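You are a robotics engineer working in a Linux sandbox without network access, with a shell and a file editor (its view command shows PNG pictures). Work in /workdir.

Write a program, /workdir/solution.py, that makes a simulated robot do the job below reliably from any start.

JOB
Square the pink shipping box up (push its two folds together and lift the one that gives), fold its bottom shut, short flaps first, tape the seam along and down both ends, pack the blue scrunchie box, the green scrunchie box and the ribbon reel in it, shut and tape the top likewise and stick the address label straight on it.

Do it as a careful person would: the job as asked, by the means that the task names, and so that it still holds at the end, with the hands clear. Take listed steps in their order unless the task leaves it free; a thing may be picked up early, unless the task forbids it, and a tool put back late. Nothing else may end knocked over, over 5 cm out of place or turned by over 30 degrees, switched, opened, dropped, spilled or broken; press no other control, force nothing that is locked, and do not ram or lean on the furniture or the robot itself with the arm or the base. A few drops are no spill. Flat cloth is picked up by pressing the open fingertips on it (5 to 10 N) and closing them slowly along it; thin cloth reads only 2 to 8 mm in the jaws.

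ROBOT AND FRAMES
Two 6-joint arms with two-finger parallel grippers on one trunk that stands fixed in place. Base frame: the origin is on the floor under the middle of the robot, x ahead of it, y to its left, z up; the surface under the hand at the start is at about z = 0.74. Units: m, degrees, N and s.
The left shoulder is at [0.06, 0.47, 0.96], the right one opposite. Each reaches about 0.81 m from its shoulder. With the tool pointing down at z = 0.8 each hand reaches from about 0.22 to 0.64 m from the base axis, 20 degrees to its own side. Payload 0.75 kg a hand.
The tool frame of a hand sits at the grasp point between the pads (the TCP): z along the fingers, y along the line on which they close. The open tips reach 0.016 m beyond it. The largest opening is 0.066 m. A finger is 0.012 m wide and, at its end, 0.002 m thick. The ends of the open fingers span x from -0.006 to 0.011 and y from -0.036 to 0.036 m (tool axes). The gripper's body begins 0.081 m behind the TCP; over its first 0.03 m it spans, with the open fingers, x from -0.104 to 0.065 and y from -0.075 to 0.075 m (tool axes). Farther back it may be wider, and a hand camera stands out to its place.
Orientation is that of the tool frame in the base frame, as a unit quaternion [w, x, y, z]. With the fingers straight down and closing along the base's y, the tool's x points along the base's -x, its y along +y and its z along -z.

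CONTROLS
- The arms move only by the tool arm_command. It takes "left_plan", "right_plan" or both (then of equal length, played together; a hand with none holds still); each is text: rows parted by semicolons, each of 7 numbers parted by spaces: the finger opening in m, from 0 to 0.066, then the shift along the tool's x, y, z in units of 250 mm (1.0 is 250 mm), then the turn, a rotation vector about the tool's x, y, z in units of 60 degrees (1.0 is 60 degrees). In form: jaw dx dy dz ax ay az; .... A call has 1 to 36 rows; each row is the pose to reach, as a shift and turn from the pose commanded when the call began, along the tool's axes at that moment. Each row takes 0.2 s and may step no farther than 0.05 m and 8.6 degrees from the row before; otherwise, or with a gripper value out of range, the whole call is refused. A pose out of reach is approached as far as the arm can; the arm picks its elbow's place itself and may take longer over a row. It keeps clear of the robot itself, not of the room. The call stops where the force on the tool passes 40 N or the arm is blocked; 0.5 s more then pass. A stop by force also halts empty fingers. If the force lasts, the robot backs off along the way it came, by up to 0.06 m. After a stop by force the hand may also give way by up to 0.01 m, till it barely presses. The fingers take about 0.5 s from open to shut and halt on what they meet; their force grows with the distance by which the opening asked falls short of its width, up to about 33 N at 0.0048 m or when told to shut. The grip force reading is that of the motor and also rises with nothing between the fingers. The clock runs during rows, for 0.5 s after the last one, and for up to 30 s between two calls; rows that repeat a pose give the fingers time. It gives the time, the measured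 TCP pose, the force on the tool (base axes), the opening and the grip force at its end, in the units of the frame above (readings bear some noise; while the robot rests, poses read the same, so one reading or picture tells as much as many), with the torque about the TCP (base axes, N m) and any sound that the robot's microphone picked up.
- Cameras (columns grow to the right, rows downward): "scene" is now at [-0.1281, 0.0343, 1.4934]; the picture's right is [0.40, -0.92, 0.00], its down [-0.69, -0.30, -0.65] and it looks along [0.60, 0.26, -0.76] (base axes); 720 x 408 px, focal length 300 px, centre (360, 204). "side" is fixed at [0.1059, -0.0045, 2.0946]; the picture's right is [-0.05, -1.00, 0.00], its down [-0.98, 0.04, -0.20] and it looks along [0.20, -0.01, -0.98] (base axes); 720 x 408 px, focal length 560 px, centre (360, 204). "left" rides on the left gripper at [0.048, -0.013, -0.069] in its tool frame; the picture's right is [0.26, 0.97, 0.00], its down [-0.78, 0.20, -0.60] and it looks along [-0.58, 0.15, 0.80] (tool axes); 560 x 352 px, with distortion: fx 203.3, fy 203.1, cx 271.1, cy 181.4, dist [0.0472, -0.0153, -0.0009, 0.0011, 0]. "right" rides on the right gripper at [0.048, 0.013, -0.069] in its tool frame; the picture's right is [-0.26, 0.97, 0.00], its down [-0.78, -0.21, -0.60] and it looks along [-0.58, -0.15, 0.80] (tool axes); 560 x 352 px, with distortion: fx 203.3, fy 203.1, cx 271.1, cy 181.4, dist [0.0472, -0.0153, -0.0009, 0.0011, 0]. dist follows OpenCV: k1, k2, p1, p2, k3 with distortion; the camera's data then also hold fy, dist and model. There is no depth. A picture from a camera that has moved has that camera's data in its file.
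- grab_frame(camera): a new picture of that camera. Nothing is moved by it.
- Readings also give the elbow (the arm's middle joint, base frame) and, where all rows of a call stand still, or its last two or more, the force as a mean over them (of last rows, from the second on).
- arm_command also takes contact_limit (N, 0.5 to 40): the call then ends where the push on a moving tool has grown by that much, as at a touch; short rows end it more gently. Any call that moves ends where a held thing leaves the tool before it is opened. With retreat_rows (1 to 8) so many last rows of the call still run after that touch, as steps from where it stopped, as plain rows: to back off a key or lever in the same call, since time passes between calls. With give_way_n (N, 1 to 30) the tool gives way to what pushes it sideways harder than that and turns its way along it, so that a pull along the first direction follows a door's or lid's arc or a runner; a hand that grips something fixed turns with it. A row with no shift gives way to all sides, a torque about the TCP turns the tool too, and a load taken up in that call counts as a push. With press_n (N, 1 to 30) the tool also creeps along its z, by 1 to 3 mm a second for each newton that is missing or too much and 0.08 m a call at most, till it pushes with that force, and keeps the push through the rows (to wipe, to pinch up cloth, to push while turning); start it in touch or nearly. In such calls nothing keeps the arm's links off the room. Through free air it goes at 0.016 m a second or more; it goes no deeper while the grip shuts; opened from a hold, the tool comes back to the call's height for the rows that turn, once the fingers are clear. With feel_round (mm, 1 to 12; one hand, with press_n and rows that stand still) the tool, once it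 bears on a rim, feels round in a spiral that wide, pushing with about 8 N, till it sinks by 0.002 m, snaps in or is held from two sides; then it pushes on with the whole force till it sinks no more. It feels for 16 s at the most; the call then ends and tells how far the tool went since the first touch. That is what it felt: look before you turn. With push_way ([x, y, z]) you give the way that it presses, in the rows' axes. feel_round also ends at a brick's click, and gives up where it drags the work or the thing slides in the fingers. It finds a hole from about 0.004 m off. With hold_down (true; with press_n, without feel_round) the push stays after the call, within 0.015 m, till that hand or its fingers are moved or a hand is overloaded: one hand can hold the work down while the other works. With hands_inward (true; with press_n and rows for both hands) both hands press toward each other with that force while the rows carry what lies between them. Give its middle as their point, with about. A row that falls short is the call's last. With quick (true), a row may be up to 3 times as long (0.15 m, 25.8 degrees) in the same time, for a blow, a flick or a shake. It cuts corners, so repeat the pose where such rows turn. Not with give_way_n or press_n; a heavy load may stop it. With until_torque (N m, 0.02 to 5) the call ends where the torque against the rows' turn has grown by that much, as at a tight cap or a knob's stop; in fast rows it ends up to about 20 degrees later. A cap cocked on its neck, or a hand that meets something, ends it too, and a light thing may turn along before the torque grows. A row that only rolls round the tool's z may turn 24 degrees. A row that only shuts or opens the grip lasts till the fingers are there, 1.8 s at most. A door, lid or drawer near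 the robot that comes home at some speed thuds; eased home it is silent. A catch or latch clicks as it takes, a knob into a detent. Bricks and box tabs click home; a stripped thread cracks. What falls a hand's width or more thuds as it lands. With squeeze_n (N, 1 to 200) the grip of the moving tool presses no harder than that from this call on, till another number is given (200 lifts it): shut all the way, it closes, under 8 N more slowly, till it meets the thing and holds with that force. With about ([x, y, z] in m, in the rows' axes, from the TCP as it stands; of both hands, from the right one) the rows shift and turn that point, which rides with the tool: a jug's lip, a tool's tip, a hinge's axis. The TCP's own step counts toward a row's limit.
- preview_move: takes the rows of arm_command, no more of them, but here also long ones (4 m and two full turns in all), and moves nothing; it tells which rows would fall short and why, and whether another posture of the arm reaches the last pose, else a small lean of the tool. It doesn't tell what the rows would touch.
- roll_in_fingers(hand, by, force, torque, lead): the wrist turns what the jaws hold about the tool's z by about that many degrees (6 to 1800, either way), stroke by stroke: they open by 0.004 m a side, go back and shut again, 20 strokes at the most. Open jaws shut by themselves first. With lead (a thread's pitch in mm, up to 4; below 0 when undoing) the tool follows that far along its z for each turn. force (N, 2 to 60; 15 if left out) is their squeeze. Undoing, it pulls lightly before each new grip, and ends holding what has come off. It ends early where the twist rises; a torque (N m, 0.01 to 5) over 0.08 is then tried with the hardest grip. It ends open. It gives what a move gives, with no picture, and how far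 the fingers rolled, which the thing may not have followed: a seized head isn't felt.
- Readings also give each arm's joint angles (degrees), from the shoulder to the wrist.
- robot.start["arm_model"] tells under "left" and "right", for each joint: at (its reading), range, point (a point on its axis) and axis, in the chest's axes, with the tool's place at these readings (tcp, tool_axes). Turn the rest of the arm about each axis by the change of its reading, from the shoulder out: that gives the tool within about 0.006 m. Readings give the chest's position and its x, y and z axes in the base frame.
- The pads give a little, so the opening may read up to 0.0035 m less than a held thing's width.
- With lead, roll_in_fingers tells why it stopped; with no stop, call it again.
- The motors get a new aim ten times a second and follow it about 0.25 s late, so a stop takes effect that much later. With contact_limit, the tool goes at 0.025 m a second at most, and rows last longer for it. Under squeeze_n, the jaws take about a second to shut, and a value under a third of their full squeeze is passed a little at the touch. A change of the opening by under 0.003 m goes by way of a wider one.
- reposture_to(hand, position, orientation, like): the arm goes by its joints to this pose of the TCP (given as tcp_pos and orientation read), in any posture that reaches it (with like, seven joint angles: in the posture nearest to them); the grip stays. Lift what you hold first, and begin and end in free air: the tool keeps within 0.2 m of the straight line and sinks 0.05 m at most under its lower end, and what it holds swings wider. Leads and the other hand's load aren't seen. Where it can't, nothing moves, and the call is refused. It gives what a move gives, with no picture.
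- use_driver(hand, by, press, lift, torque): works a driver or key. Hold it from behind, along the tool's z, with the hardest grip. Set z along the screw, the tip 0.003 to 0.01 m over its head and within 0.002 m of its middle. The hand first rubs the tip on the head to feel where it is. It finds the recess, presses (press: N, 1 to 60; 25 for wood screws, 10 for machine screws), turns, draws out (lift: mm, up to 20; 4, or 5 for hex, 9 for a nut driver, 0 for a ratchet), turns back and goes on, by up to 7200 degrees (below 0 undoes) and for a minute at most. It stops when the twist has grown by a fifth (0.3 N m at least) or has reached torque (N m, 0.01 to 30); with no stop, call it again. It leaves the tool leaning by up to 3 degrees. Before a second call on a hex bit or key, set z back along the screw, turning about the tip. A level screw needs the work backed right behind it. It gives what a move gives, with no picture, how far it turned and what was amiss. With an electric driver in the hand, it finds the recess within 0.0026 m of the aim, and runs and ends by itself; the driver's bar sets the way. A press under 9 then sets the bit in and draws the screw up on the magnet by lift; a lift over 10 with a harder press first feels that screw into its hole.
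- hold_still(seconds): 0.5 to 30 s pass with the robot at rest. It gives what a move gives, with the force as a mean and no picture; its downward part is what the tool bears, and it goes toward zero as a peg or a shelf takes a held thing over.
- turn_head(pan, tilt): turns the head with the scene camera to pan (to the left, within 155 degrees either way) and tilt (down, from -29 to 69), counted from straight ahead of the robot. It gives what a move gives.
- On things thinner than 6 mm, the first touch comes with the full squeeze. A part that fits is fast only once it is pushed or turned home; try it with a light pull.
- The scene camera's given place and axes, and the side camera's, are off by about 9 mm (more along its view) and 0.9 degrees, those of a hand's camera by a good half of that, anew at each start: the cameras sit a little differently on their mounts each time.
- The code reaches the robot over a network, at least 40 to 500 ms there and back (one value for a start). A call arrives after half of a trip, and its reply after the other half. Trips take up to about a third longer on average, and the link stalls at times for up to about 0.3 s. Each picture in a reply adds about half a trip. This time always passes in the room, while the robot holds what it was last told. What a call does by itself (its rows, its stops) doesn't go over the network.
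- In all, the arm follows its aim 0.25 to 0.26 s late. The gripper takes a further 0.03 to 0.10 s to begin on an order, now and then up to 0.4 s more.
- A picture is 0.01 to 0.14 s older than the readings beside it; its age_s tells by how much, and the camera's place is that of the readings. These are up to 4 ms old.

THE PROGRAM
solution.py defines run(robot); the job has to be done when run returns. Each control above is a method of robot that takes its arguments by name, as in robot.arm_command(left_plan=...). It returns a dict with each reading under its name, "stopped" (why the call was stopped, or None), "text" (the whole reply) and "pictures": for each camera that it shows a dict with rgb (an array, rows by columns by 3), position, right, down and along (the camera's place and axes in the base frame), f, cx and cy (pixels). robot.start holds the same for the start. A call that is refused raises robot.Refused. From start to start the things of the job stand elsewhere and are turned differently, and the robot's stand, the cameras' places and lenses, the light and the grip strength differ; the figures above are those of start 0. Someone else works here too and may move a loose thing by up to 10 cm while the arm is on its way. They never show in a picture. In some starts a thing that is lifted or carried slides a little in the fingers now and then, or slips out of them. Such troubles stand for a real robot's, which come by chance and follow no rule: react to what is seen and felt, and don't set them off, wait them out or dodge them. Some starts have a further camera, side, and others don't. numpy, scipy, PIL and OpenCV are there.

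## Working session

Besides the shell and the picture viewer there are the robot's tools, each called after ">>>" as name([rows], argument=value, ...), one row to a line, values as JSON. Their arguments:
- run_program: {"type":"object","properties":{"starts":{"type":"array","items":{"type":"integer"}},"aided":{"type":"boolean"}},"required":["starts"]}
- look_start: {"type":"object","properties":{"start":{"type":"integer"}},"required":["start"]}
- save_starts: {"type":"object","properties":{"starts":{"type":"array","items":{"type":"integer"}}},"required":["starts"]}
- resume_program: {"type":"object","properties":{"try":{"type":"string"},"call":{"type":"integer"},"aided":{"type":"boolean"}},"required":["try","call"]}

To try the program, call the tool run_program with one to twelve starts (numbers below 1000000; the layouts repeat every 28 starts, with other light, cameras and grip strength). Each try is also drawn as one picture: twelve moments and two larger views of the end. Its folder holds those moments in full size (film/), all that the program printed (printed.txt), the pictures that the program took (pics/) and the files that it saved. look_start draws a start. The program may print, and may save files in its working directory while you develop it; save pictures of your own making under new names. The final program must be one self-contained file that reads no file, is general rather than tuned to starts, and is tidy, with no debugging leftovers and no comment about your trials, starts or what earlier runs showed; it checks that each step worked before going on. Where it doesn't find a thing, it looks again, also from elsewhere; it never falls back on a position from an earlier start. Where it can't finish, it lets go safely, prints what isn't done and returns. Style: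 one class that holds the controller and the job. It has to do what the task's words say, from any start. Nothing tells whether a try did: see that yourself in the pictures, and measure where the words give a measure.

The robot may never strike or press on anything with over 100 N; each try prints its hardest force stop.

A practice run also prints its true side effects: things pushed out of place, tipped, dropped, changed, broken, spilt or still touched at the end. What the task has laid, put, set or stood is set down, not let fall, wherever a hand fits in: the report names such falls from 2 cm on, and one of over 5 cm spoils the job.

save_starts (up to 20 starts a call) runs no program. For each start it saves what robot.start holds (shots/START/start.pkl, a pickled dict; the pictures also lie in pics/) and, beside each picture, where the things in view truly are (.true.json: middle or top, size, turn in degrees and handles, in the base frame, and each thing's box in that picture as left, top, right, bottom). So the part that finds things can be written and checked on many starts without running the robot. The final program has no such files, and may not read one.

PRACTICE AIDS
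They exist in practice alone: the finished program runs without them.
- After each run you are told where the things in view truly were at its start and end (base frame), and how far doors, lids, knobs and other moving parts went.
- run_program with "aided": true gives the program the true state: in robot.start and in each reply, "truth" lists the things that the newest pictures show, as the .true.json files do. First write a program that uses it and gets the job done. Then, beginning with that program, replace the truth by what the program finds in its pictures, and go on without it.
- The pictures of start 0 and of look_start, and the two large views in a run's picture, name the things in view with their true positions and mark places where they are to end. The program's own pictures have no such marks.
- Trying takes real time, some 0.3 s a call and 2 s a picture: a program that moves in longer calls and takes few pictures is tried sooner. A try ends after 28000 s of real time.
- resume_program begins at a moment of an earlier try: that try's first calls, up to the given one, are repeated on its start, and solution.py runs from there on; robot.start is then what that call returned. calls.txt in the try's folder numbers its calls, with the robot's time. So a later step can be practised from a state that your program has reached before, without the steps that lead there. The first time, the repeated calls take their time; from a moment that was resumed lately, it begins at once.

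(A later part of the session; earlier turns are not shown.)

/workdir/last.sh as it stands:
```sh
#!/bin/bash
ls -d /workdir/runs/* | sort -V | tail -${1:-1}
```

View /workdir/tmp/a.png

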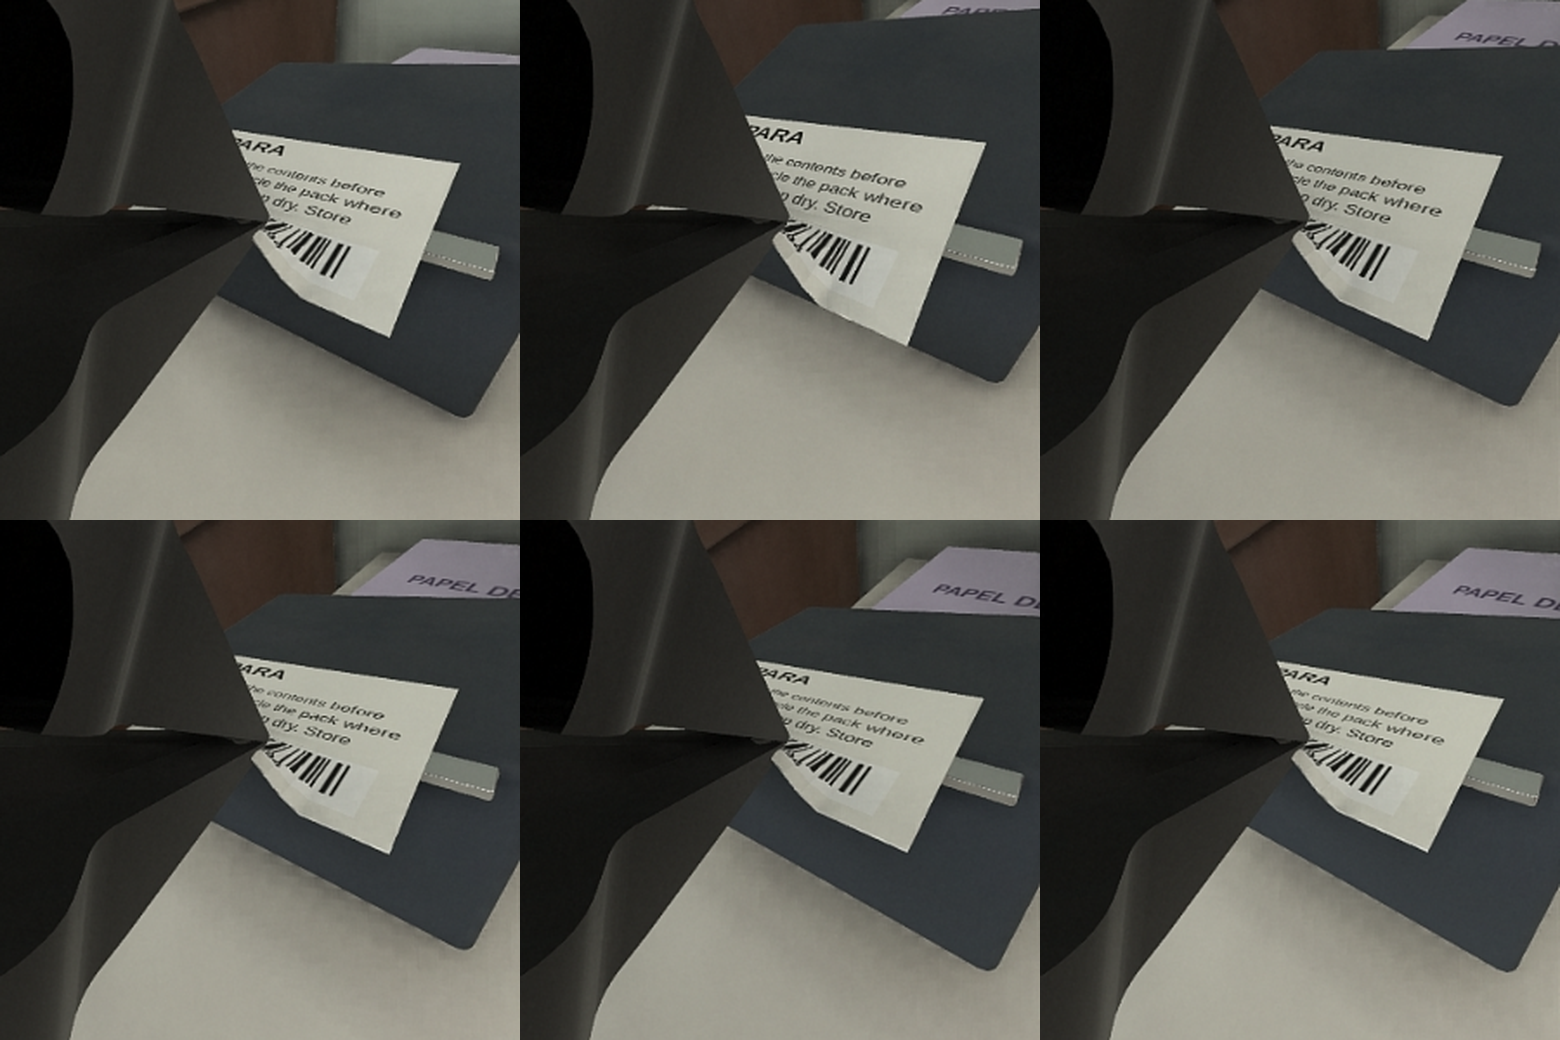

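```bash
cd /workdir; ls dev; ls -d */ ; ./last.sh
```

```text
base.py
calfit.py
calfit2.py
calfit3.py
dbg.py
dry.py
e1.py
e10.py
e11.py
e12.py
e13.py
e14.py
e15.py
e16.py
e17.py
e18.py
e19.py
e2.py
e20.py
e21.py
e22.py
e23.py
e24.py
e25.py
e26.py
e27.py
e3.py
e4.py
e5.py
e6.py
e7.py
e8.py
e9.py
geo.py
handview.py
layouts.py
p0_head.py
p2_ctl.py
p4_job.py
t1.py
t2.py
t3.py
t4.py
tc.py
dev/
pics/
runs/
shots/
start0/
tmp/
/workdir/runs/051_start3
```

```bash
cd /workdir/dev; cat p0_head.py p2_ctl.py
```

```text
"""Squares, tapes, packs and labels the pink shipping box."""
import re

import cv2
import numpy as np
from scipy.ndimage import map_coordinates
from scipy.optimize import least_squares
from scipy.spatial.transform import Rotation

HANDS = ("left", "right")
TABLE = 0.74
UP = np.array([0.0, 0.0, 1.0])
OPEN = 0.066
TIP = np.array([0.0035, 0.0, 0.016])  # the fingers' end in the tool frame

# Arms: six joints (waist, shoulder, elbow, forearm roll, wrist pitch, wrist roll), in degrees.
SHOULDER = {"left": np.array([0.06, 0.47, 0.96]), "right": np.array([0.06, -0.47, 0.96])}
MIRROR = {"left": -1, "right": 1}
JOINT_LOW = np.array([-175.0, -104, 2, -175, -105, -175])
JOINT_HIGH = np.array([175.0, 70, 178, 175, 126, 175])
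FLANGE = np.array([[0.0, 0, 1], [0, 1, 0], [-1, 0, 0]])
SAG = np.array([0, 0.2, 0.08, 0.55, 0.5, 0])  # degrees per N m
DRAG = np.array([0.2, 0.62, 0.55, 0.28, 0.34, 0.27])  # degrees by which a moving joint trails
DRAG_PER_LOAD = np.array([0, 0.08, 0, 0, 0, 0])


def vec(*parts):
    return np.array(parts, float)


def unit(v):
    v = np.asarray(v, float)
    return v / np.linalg.norm(v, axis=-1, keepdims=True)


def sin(deg):
    return np.sin(np.radians(deg))


def cos(deg):
    return np.cos(np.radians(deg))


def wrap(deg, period=360):
    return (deg + period / 2) % period - period / 2


def heading(deg):
    return vec(cos(deg), sin(deg), 0)


def bearing(v):
    return float(np.degrees(np.arctan2(v[1], v[0])))


def rx(deg):
    return np.array([[1, 0, 0], [0, cos(deg), -sin(deg)], [0, sin(deg), cos(deg)]])


def ry(deg):
    return np.array([[cos(deg), 0, sin(deg)], [0, 1, 0], [-sin(deg), 0, cos(deg)]])


def rz(deg):
    return np.array([[cos(deg), -sin(deg), 0], [sin(deg), cos(deg), 0], [0, 0, 1]])


def turned(rotvec):
    """Rotation matrix of a rotation vector in degrees."""
    return cv2.Rodrigues(np.radians(np.asarray(rotvec, float)))[0]


def turn_of(matrix):
    """Rotation vector, in degrees, of a rotation matrix."""
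    return Rotation.from_matrix(matrix).as_rotvec(degrees=True)


def tool(z, x=None, y=None):
    """Tool axes with the fingers along z and the x or the y axis as near as may be to the one given."""
    z = unit(z)
    if x is None:
        x = np.cross(y, z)
    x = unit(x - z * (z @ x))
    return np.column_stack([x, np.cross(z, x), z])


def blend(a, b, t):
    """The pose a fraction t of the way from pose a to pose b."""
    return a[0] + t * (b[0] - a[0]), a[1] @ turned(t * turn_of(a[1].T @ b[1]))


def links(hand, q):
    """Tool position and axes, elbow, wrist and joint axes of an arm."""
    side = MIRROR[hand]
    waist = rz(side * q[0])
    elbow = SHOULDER[hand] + waist @ ry(q[1]) @ vec(0.06, 0, 0.3)
    forearm = waist @ ry(q[1] + q[2] - 90)
    wrist = elbow + 0.3 * forearm[:, 0]
    pitched = forearm @ rx(side * q[3]) @ ry(q[4])
    axes = [side * UP, waist[:, 1], waist[:, 1], side * forearm[:, 0], pitched[:, 1], side * pitched[:, 0]]
    return wrist + 0.2 * pitched[:, 0], pitched @ rx(side * q[5]) @ FLANGE, elbow, wrist, np.array(axes)


def forward(hand, q):
    return links(hand, q)[:2]


def inverse(hand, p, R, like=None):
    """Joint angles for a tool pose (the solution nearest to like), or None beyond the arm's reach."""
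    side, upper, fore = MIRROR[hand], np.hypot(0.06, 0.3), 0.3
    w = p - 0.2 * R[:, 2] - SHOULDER[hand]
    d = np.linalg.norm(w)
    if not 0.05 < d < upper + fore - 2e-4:
        return None
    rise = np.degrees(np.arcsin(w[2] / d))
    q2 = 78.69 - rise - np.degrees(np.arccos((upper**2 + d * d - fore**2) / (2 * upper * d)))
    pitch = np.degrees(np.arccos((fore**2 + d * d - upper**2) / (2 * fore * d))) - rise
    m = (rz(bearing(w)) @ ry(pitch)).T @ R @ FLANGE.T
    q4, q6 = side * bearing((-m[2, 0], m[1, 0])), side * bearing((m[0, 2], m[0, 1]))
    q = vec(side * bearing(w), q2, pitch - q2 + 90, q4, np.degrees(np.arccos(np.clip(m[0, 0], -1, 1))), q6)
    if like is None:
        return q
    flipped = vec(*q[:3], wrap(q4 + 180), -q[4], wrap(q6 + 180))
    return min(q, flipped, key=lambda option: np.linalg.norm(option - like))


def joint_loads(hand, q, carried=None):
    """Torque of gravity on each joint; carried is a held thing's mass and its middle in the tool frame."""
    p, R, elbow, wrist, axes = links(hand, q)
    shoulder = SHOULDER[hand]
    masses = [(0.79, shoulder + 0.65 * (elbow - shoulder), 1), (0.73, elbow + 0.63 * (wrist - elbow), 2),
              (0.8, wrist + R @ vec(-0.005, 0, 0.08), 5)]
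    if carried:
        masses.append((carried[0], p + R @ carried[1], 5))
    pivots = np.array([shoulder, shoulder, elbow, wrist, wrist, wrist])
    loads = np.zeros(6)
    for mass, middle, last in masses:
        arm = middle - pivots
        loads[:last + 1] += (9.81 * mass * (arm[:, 0] * axes[:, 1] - arm[:, 1] * axes[:, 0]))[:last + 1]
    return loads


class Failed(Exception):
    """A step did not work and cannot be mended."""


class Packer:
    def __init__(self, robot):
        self.robot = robot
        self.last = robot.start
        self.offset = {h: np.zeros(6) for h in HANDS}  # true joint angles less the readings
        self.trim = {h: np.zeros((2, 6)) for h in HANDS}  # learnt lag of each joint, going down and up
        self.way = {h: np.zeros(6) for h in HANDS}  # which way each joint last went, -1 to 1
        self.carried = {h: None for h in HANDS}
        self.jaw = {h: OPEN for h in HANDS}
        self.joints = {h: self.read_joints(h) for h in HANDS}  # true angles aimed at
        self.sent = {h: self.read_pose(h) for h in HANDS}  # the pose that the robot was told
        self.setup()

    # ------------------------------------------------------------------ arm control

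    def read_joints(self, hand):
        return np.delete(np.array(self.last[hand + "_joint angles"], float), 2)

    def read_pose(self, hand):
        w, x, y, z = self.last[hand + "_orientation"]
        return vec(*self.last[hand + "_tcp_pos"]), Rotation.from_quat([x, y, z, w]).as_matrix()

    def here(self, hand):
        """Where the tool truly is."""
        q = self.read_joints(hand)
        p, R = forward(hand, q + self.offset[hand])
        return p + self.read_pose(hand)[0] - forward(hand, q)[0], R

    def aim(self, hand):
        return forward(hand, self.joints[hand])

    def short(self, hand):
        """How far the tool lies off its aim: what it touches pushes it this way."""
        return self.here(hand)[0] - self.aim(hand)[0]

    def width(self, hand):
        return self.last[hand + "_gripper_width"]

    def command_for(self, hand, q, way):
        """The pose to ask for so that the soft joints come to the true angles q."""
        loads = joint_loads(hand, q, self.carried[hand])
        down, up = self.trim[hand]
        lag = SAG * loads - way * (DRAG + DRAG_PER_LOAD * np.abs(loads)) + (up + down + way * (up - down)) / 2
        asked = q - self.offset[hand] - lag
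        asked[2] = max(asked[2], 14.0)
        return forward(hand, asked)

    def reach(self, hand, p, R, like=None):
        q = inverse(hand, p, R, like)
        if q is None or np.any(q - self.offset[hand] < JOINT_LOW) or np.any(q - self.offset[hand] > JOINT_HIGH):
            raise Failed(f"the {hand} hand cannot reach {np.round(p, 3)}")
        return q

    def play(self, tracks, **options):
        """Runs tracks (hand: list of true joint angles and opening) together. False if the robot stopped."""
        count = max(len(track) for track in tracks.values())
        state = {h: (self.sent[h], self.joints[h], self.way[h], self.jaw[h]) for h in tracks}
        rows = []
        for k in range(count):
            goal, parts = {}, 1
            for hand, track in tracks.items():
                q, jaw = track[min(k, len(track) - 1)]
                pose, before, way, _ = state[hand]
                way = np.clip(way + 6 * (q - before) / DRAG, -1, 1)
                goal[hand] = (self.command_for(hand, q, way), q, way, jaw)
                parts = max(parts, np.linalg.norm(goal[hand][0][0] - pose[0]) / 0.048,
                            np.linalg.norm(turn_of(pose[1].T @ goal[hand][0][1])) / 8.4)
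            parts = int(np.ceil(parts))
            for i in range(1, parts + 1):
                rows.append({h: (blend(state[h][0], goal[h][0], i / parts), *goal[h][1:]) for h in tracks})
            state = goal
        calls = int(np.ceil(len(rows) / 36))
        for k in range(calls):
            if not self.send(rows[k * len(rows) // calls:(k + 1) * len(rows) // calls], options):
                return False
        return True

    def send(self, rows, options):
        plans, begun = {}, dict(self.sent)
        for hand in rows[0]:
            p0, R0 = self.sent[hand]
            numbers = [(jaw, *(R0.T @ (p - p0) / 0.25), *(turn_of(R0.T @ R) / 60))
                       for (p, R), _, _, jaw in (row[hand] for row in rows)]
            plans[hand + "_plan"] = "; ".join(" ".join(f"{x:.5f}" for x in row) for row in numbers)
        self.last = self.robot.arm_command(**plans, **options)
        for hand in rows[0]:
            self.sent[hand], self.joints[hand], self.way[hand], self.jaw[hand] = rows[-1][hand]
        self.trace(rows[0])
        if not self.last["stopped"]:
            return True
        for hand in rows[0]:
            self.joints[hand] = self.read_joints(hand) + self.offset[hand]
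            self.way[hand] = np.zeros(6)
            self.sent[hand] = self.command_for(hand, self.joints[hand], self.way[hand])
        return False

    def lines(self, ways, speed, turn):
        """Tracks for straight lines through (position, axes, opening); None or left out means unchanged."""
        now = {h: (*self.aim(h), self.jaw[h]) for h in ways}
        q = {h: self.joints[h] for h in ways}
        tracks = {h: [] for h in ways}
        for k in range(max(len(way) for way in ways.values())):
            goal, steps = {}, 1
            for hand, way in ways.items():
                given = (*(way[k] if k < len(way) else ()), None, None, None)
                goal[hand] = tuple(old if new is None else new for old, new in zip(now[hand], given))
                steps = max(steps, np.linalg.norm(goal[hand][0] - now[hand][0]) / (0.2 * speed),
                            np.linalg.norm(turn_of(now[hand][1].T @ goal[hand][1])) / (0.2 * turn))
            steps = int(np.ceil(steps - 1e-6))
            for hand in ways:
                for i in range(1, steps + 1):
                    q[hand] = self.reach(hand, *blend(now[hand], goal[hand], i / steps), q[hand])
                    tracks[hand].append((q[hand], goal[hand][2]))
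            now = goal
        return tracks

    def go(self, left=None, right=None, speed=0.15, turn=36, **options):
        ways = {h: w if isinstance(w, list) else [w] for h, w in zip(HANDS, (left, right)) if w}
        return self.play(self.lines(ways, speed, turn), **options)

    def move(self, hand, p=None, R=None, jaw=None, **options):
        return self.go(**{hand: (p, R, jaw)}, **options)

    def shift(self, hand, by, **options):
        return self.move(hand, self.aim(hand)[0] + by, **options)

    def grip(self, hand, jaw, **options):
        return self.play({hand: [(self.joints[hand], jaw)] * 2}, **options)

    def learn(self, *hands):
        """After a move through free air: takes what each joint still lags into its trim."""
        for hand in hands:
            error = np.clip(self.read_joints(hand) + self.offset[hand] - self.joints[hand], -0.6, 0.6)
            self.trim[hand][0] += 0.6 * error * (self.way[hand] < -0.9)
            self.trim[hand][1] += 0.6 * error * (self.way[hand] > 0.9)

    def jump(self, hand, p, R, raised=False):
        """Goes to a pose by the joints, which also makes the commanded pose known; raised bends the wrist up."""
        q = self.reach(hand, p, R, vec(0, 0, 0, 0, -1e6 if raised else 1e6, 0))
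        way = np.sign(q - self.joints[hand])
        pose = self.command_for(hand, q, way)
        x, y, z, w = Rotation.from_matrix(pose[1]).as_quat()
        self.last = self.robot.reposture_to(hand=hand, position=pose[0].tolist(),
                                            orientation=[float(v) for v in (w, x, y, z)],
                                            like=np.insert(q - self.offset[hand], 2, 0).tolist())
        self.sent[hand], self.joints[hand], self.way[hand] = pose, q, way
        self.trace([hand])


    def swing(self, hand, *postures):
        """Goes through these joint angles with all joints turning evenly."""
        track, start = [], self.joints[hand]
        for q in postures:
            steps = int((np.abs(q - start) / (4, 4, 4, 7, 6, 7)).max()) + 1
            track += [(start + (q - start) * (i + 1) / steps, self.jaw[hand]) for i in range(steps)]
            start = q
        return self.play({hand: track})
```

```bash
cd /workdir/dev; cat p4_job.py dbg.py e27.py; cat ../mk.sh ../show.sh dry.py
```

```text
    # ------------------------------------------------------------------ the box

    def frame(self):
        """The box's middle on the floor, and its long and short axes."""
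        return vec(*self.box[:2], 0), heading(self.box[2]), heading(self.box[2] + 90)

    def both(self, pairs, **options):
        return self.go(left=[pair[0] for pair in pairs], right=[pair[1] for pair in pairs], **options)

    def wait(self, seconds):
        self.last = self.robot.hold_still(seconds=seconds)

    def overbend(self, begun, place):
        """With both short flaps in the jaws: turns them past square and back, and sets the box at place."""
        was = self.box.copy()

        def poses(angle, part):
            self.box = was + part * (place - was)
            c, e, _ = self.frame()
            t = heading(self.box[2] + angle)
            c[2] = 0.962
            return (c - 0.105 * e, tool(t * sin(20 - 20 * part) - UP * cos(20 - 20 * part), x=-t)), (c + 0.105 * e, tool(-UP, x=-t))

        self.both([poses(begun + k * (148 - begun), min(1, 1.5 * k)) for k in np.linspace(0, 1, 7)[1:]], turn=30)
        self.wait(2)
        self.both([poses(120, 1), poses(93, 1)], turn=30)
        self.play({h: [(self.joints[h], 0.03)] * 3 for h in HANDS})
        self.go(**{h: (self.aim(h)[0] + 0.055 * UP,) for h in HANDS})

    def on_flap(self, hinge, inward, R, angle, radius, gap=0.0):
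        """Pose of shut fingers whose tip bears on a flap folded in by angle."""
        p = hinge + radius * (cos(angle) * UP + sin(angle) * inward) + (0.005 + gap) * (sin(angle) * UP - cos(angle) * inward)
        return p - R @ TIP, R, 0.0

    def fold_short_flaps(self, rim, most):
        c, e, n = self.frame()
        c[2] = rim - 0.0035

        def poses(angle, radius=0.045, gap=0.0):
            lean = np.interp(angle, [90, 150], [25, 10])
            return [self.on_flap(c - 0.104 * d, d, tool(d * sin(lean) - UP * cos(lean), x=-n), angle, radius, gap) for d in (e, -e)]

        for hand, pose in zip(HANDS, poses(0, 0.12, 0.02)):
            self.jump(hand, *pose[:2])
        self.both([poses(0, 0.1, 0.015), poses(0, 0.045, 0.012)])
        self.both([poses(angle) for angle in np.linspace(0, most, 8)], speed=0.1)
        self.wait(10)
        self.both([poses(angle) for angle in (110, 85, 60)], speed=0.1)
        self.go(left=(self.aim("left")[0] + 0.07 * UP - 0.05 * e,), right=(self.aim("right")[0] + 0.02 * UP,))

    def fold_long_flaps(self, rim):
        def pinch(side, angle, back=0.0):
            c, e, n = self.frame()
            out = cos(angle) * UP - side * sin(angle) * n
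            R = tool(cos(20) * e - sin(20) * out, x=-out)
            return c + side * 0.075 * n - 0.085 * e + 0.048 * out - back * R[:, 2] + (rim - 0.002) * UP, R

        self.shift("left", 0.03 * UP - 0.04 * self.frame()[1])
        self.shift("right", 0.07 * UP)
        self.jump("left", pinch(1, 0, 0.07)[0] + 0.03 * UP, pinch(1, 0)[1], raised=True)
        self.go(left=[(*pinch(1, 0, 0.05), 0.03), pinch(1, 0)], speed=0.08)
        self.grip("left", 0)
        self.box = vec(0.36, -0.15, -62)
        c, e, n = self.frame()
        c[2] = rim
        level = tool(-UP, x=n)
        spot = c - 0.035 * n - level @ TIP
        beyond = spot + 0.04 * e + 0.065 * n
        slant = tool(cos(20) * e - sin(20) * UP, x=-UP)
        hold = c - 0.06 * e - slant @ TIP + 0.005 * UP
        self.go(left=[pinch(1, 0)], speed=0.06)
        self.note("moved")
        self.jump("right", spot + 0.11 * UP, level)
        self.go(right=[(spot + 0.05 * UP, level, OPEN), (spot - 0.009 * UP,)], speed=0.08)
        self.note("holding %.1f" % (1e3 * self.width("left")))
        self.go(left=[pinch(1, angle) for angle in (18, 36, 54, 72)], turn=25)
        self.note("far 72 %.1f" % (1e3 * self.width("left")))
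        self.go(right=[(spot + 0.045 * UP,), (beyond + 0.045 * UP,), (beyond + 0.02 * UP,)], speed=0.1)
        self.note("taken over")
        self.go(left=[(None, None, 0.012), (None, None, 0.012), pinch(1, 72, 0.06)], speed=0.1)
        self.go(left=[(*pinch(-1, 0, 0.07), 0.03), pinch(-1, 0, 0.05), pinch(-1, 0)], right=[(beyond - 0.001 * UP,)])
        self.grip("left", 0)
        self.note("holding %.1f" % (1e3 * self.width("left")))
        self.go(left=[pinch(-1, angle) for angle in (18, 36, 54, 74)], turn=25)
        self.note("near 74 %.1f" % (1e3 * self.width("left")))
        self.wait(4)
        self.go(left=[pinch(-1, 57), pinch(-1, 40), (None, None, 0.016), (None, None, 0.016), pinch(-1, 40, 0.06)], turn=30)
        self.note("let go")
        self.go(left=[(hold - 0.07 * e - 0.025 * n + 0.075 * UP, slant, OPEN), (hold - 0.025 * n + 0.07 * UP,)])
        self.go(left=[(hold - 0.014 * n + 0.04 * UP,), (hold + 0.012 * UP,), (hold - 0.008 * UP,)], speed=0.06)
        self.note("held")
        self.go(right=[(beyond + 0.04 * UP,), (beyond + 0.08 * UP + 0.05 * e - 0.03 * n, tool(-UP, x=n + 0.6 * e))])
        self.note("alone")

    def take_gun(self, place, yaw):
        u, v = heading(yaw), heading(yaw + 90)
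        R = tool(u * cos(55) - UP * sin(55), x=-u)
        p = place - 0.045 * u - 0.017 * v
        p[2] = 0.766
        self.gun_home = p, R
        self.gun_axes = R.T @ turned(3 * v) @ np.column_stack([u, v, UP])
        self.roller = self.gun_axes @ vec(0.183, -0.041, 0.003)
        self.jump("right", p - 0.06 * R[:, 2] + 0.1 * UP, turned(-15 * v) @ R, raised=True)
        self.move("right", p - 0.05 * R[:, 2], R, 0.05)
        self.learn("right")
        self.move("right", p, speed=0.06)
        self.grip("right", 0)
        self.carried["right"] = (0.3, self.gun_axes @ vec(0.07, 0.015, 0))
        self.go(right=[(p + 0.02 * UP,), (p + 0.12 * UP, turned(-20 * v) @ R)], speed=0.08)

    def return_gun(self):
        p, R = self.gun_home
        self.go(right=[(p + 0.02 * UP, R), (p + 0.001 * UP,)], speed=0.06)
        self.carried["right"] = None
        self.grip("right", 0.05)
        self.go(right=[(p - 0.05 * R[:, 2],), (p - 0.06 * R[:, 2] + 0.1 * UP, R @ ry(-15))])

    def gun_pose(self, along, height, lean):
        """Pose of the right hand that has the gun's roller at this place over the seam."""
        c, e, n = self.frame()
        R = np.column_stack([sin(lean) * e - cos(lean) * UP, cos(lean) * e + sin(lean) * UP, -n]) @ self.gun_axes.T
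        return c + along * e + height * UP - R @ self.roller, R

    def tape_seam(self, rim):
        c, e, n = self.frame()
        top, end = rim + 0.003, 0.1085

        def roll(*spots, speed=0.035):
            self.go(right=[self.gun_pose(along, top + height, lean) for along, height, lean in spots], speed=speed, turn=15)

        lifted = self.joints["right"]
        above = self.reach("right", *self.gun_pose(end + 0.02, top + 0.055, 8))
        aside = vec(lifted[0], *above[1:])
        self.swing("right", aside, above)
        self.shift("left", -0.01 * UP)
        roll((end + 0.021, -0.05, 7), speed=0.08)
        self.note("ready")
        self.save("e")
        roll((end - 0.01, -0.05, 7), (end - 0.01, 0.002, 7))
        self.note("up")
        roll((end - 0.006, 0.012, 8), (end - 0.003, 0.02, 9), (end - 0.004, 0.006, 14), (0.024, 0.003, 25))
        self.note("on top")
        slant = tool(0.5 * e - 0.5 * n - 0.7 * UP, x=-UP)
        spot = c - 0.02 * e + 0.056 * n + top * UP - slant @ TIP
        self.shift("left", 0.055 * UP)
        self.swing("left", self.reach("left", spot + 0.05 * UP - 0.03 * e + 0.02 * n, slant))
        self.go(left=[(spot + 0.02 * UP, slant, 0.0), (spot - 0.016 * UP,)], speed=0.05)
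        self.note("anchored")
        roll((-0.087, -0.001, 40), (-end - 0.03, -0.001, 40))
        self.note("edge")
        self.save("f")
        roll((-end - 0.025, -0.002, 50), (-end, -0.003, 50), (-end + 0.001, -0.028, 58), (-end + 0.001, -0.053, 62))
        self.note("down")
        self.save("g")
        roll((-end - 0.03, -0.05, 52), (-end - 0.04, -0.03, 35), (-end - 0.035, 0.04, 20))
        self.go(right=[self.gun_pose(0, top + 0.06, 20), self.gun_pose(0.1, top + 0.06, 10)], speed=0.08)
        self.note("away")
        self.shift("left", 0.06 * UP)
        self.swing("right", above, aside, lifted)

import pickle, time, os, builtins
_LOG=[]
def log(*a):
    if not _LOG: _LOG.append(open('log.txt','w'))
    builtins.print(*a,file=_LOG[0],flush=True)
def f3(v): return '['+' '.join('%.3f'%x for x in v)+']'
def f1(v): return '['+' '.join('%.1f'%x for x in v)+']'
def f0(v): return '['+' '.join('%.0f'%x for x in v)+']'
DOWN=np.diag([-1.,1,-1])
class Counted:
    def __init__(s,r,n=0): s._r=r; s.n=n; s.start=r.start; s.Refused=r.Refused; s.truth=r.start.get('truth')
    def __getattr__(s,k):
        f=getattr(s._r,k)
        def g(**kw):
            s.n+=1; o=f(**kw)
            if 'truth' in o: s.truth=o['truth']
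            return o
        return g
class Dev(Packer):
    def setup(s):
        if hasattr(Packer,'setup'): Packer.setup(s)
    verbose=True
    def trace(s,hs):
        r=s.last
        for h in hs if s.verbose or r['stopped'] else ():
            p,R=s.aim(h); p2,R2=s.here(h)
            log('#%d t%.0f'%(s.robot.n,r['t']),h[0],f3(p),'e',f1((p2-p)*1e3),f1(turn_of(R2@R.T)),'F',f0(r[h+'_wrist_force']),'w%.1f'%(1e3*r[h+'_gripper_width']),'q',f0(s.read_joints(h)))
        extra=[l for l in r['text'].split('\n') if not l.startswith(('t:','left_','right_','chest','head','left joints','right joints','truth','stops so far'))]
        if extra: log('   >>',' | '.join(extra)[:420])
    def snap(s,*cams):
        for c in cams: r=s.robot.grab_frame(camera=c)
        return r['pictures'][c]
    def T(s,name):
        l=[t for t in s.robot.truth or [] if t['name']==name]; return l[0] if l else None
    def info(s,tag='',cam=None):
        if cam: s.snap(cam)
        o=[]
        for t in s.robot.truth or []:
            n=t['name']
            if n=='pink shipping box': o.append('BOX %s yaw %s tilt %s'%(f3(t['centre']),t['yaw'],t['tilt']))
            elif n.startswith('pink') and 'now' in t: o.append('%s=%g'%(n.split()[3][0].upper()+n.split()[4][0],t['now']+0.0)) if abs(t['now'])>0.15 and n[-9:] not in('back wall','ight wall') else None
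            elif 'tape' in n: o.append('%s %s yaw %s tilt %s'%(n,t.get('centre'),t.get('yaw'),t.get('tilt')))
        log('   ',tag,' '.join(sorted(o,key=lambda x:(len(x)<12,x[1],x))))
    def note(s,tag):
        s.info('%s t%.0f short %s %s F %s %s'%(tag,s.last['t'],f0(s.short('left')*1e3),f0(s.short('right')*1e3),f0(s.last['left_wrist_force']),f0(s.last['right_wrist_force'])))
    def true_box(s):
        s.snap('side'); b=s.T('pink shipping box'); e=heading(b['yaw'])
        s.box=vec(*(vec(*b['centre'])+0.075*np.cross(UP,e))[:2],b['yaw'])
    def save(s,name):
        log('== checkpoint',name,'call',s.robot.n)
        pickle.dump((s.robot.n,{k:v for k,v in s.__dict__.items() if k not in('robot','last')}|{'_truth':s.robot.truth}),open('ck_%s.pkl'%name,'wb'))
def begin(robot,ck=None):
    s=Dev(Counted(robot))
    if ck:
        n,d=pickle.load(open('/workdir/runs/%s/ck_%s.pkl'%ck,'rb')); s.robot.n=n; s.__dict__.update(d)
    return s
def sync(s,*hs):
    for h in hs:
        q=s.read_joints(h)+s.offset[h]; s.joints[h]=q; s.jump(h,*forward(h,q),raised=q[4]<0)
def run(robot):
    s=begin(robot,('050_start3','a')); s.verbose=True
    L=vec(.596,.204,.816); f=heading(13); a=heading(103)
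    def P(fw,up,pitch):
        R=tool(f*cos(pitch)-UP*sin(pitch),x=-a); return L+fw*f+up*UP-R@TIP,R
    def rep(tag):
        t=s.T('address label'); u=s.T('label feeder'); log('   ',tag,t and (t['centre'],t['yaw'],t['tilt'],t['foot_top_z']),u and (u['centre'],u['tilt']))
    s.snap('left')
    s.go(left=P(-0.02,0.001,20),speed=0.04); s.grip('left',0); rep('gripped')
    for k,(fw,up,pitch) in enumerate(((-0.016,0.008,28),(-0.011,0.014,36),(-0.008,0.020,42),(-0.004,0.027,45),(0.0,0.034,45),(0.004,0.041,45),(0.008,0.048,45),(0.012,0.055,45),(0.016,0.062,45),(0.016,0.075,45))):
        ok=s.go(left=P(fw,up,pitch),speed=0.02,turn=15); rep(k)
        if k in(1,3,5,7,9) or not ok: s.snap('left')
        if not ok or s.short('left')[2]<-0.022: break
    s.snap('scene','left'); s.save('b')
#!/bin/bash
cd /workdir/dev; cat "$@" > ../solution.py; python3 -c "import ast;ast.parse(open('/workdir/solution.py').read())"
#!/bin/bash
# show.sh [pattern] [cols] [scale]: log of the newest run and a mosaic of its pictures in tmp/a.png
cd /workdir; R=$(./last.sh); date +%T; cut -c1-330 $R/log.txt | tail -${N:-60}
python3 -c "
from lib_view import *
import re
f=[x for x in sorted(glob.glob('$R/pics/*.png')) if re.search('${1:-.}',x.split('/')[-1]) and '/000_' not in x][-${M:-6}:]
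if f: mosaic(f,'tmp/a.png',${2:-3},${3:-0.9})
"
"""dry.py run ck : runs ../solution.py on an ideal robot from a checkpoint (truth frozen), to catch reach errors"""
import sys,pickle,runpy,os,numpy as np,json
from scipy.spatial.transform import Rotation
os.environ['DRY']='1'; os.chdir('/workdir/tmp'); G=runpy.run_path('../solution.py')
n,d=pickle.load(open('/workdir/runs/%s/ck_%s.pkl'%tuple(sys.argv[1:3]),'rb'))
class M:
    class Refused(Exception): pass
    def __init__(s):
        s.pose=dict(d['sent']); s.q={h:d['joints'][h].copy() for h in G['HANDS']}; s.jaw=dict(d['jaw']); s.t=0
        s.truth=d.get('_truth') or json.loads(os.environ.get('TRUTH','[]')); s.start=s.rep()
    def rep(s):
        r={'t':s.t,'stopped':None,'text':'','truth':s.truth,'pictures':{c:None for c in('left','right','scene','side')}}
        for h in G['HANDS']:
            p,R=s.pose[h]; q=G['inverse'](h,p,R,s.q[h])
            if q is None: print('ROBOT CANNOT REACH',h,p); q=s.q[h]
            s.q[h]=q; x,y,z,w=Rotation.from_matrix(R).as_quat()
            r.update({h+'_tcp_pos':list(p),h+'_orientation':[w,x,y,z],h+'_joint angles':list(np.insert(q,2,0)),h+'_gripper_width':s.jaw[h],h+'_wrist_force':[0,0,0],h+'_grip_force':0})
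        return r
    def arm_command(s,left_plan=None,right_plan=None,**k):
        for h,pl in(('left',left_plan),('right',right_plan)):
            if not pl: continue
            p,R=s.pose[h]; rows=np.array([[float(x) for x in r.split()] for r in pl.split(';')])
            for r in rows:
                s.pose[h]=(p+R@r[1:4]*0.25,R@G['turned'](r[4:]*60)); s.jaw[h]=r[0]; q=s.q[h]; s.rep()
                if np.abs(s.q[h]-q).max()>20: print('JOINT JUMP',h,q.round(),s.q[h].round())
        s.t+=0.2*len(rows)+0.5; return s.rep()
    def reposture_to(s,hand,position,orientation,like):
        w,x,y,z=orientation; s.pose[hand]=(np.array(position),Rotation.from_quat([x,y,z,w]).as_matrix()); s.q[hand]=np.delete(like,2); s.t+=2; return s.rep()
    def __getattr__(s,k): return lambda **kw:s.rep()
m=M(); G['run'](m); print('dry ok, t %.0f'%m.t)
```

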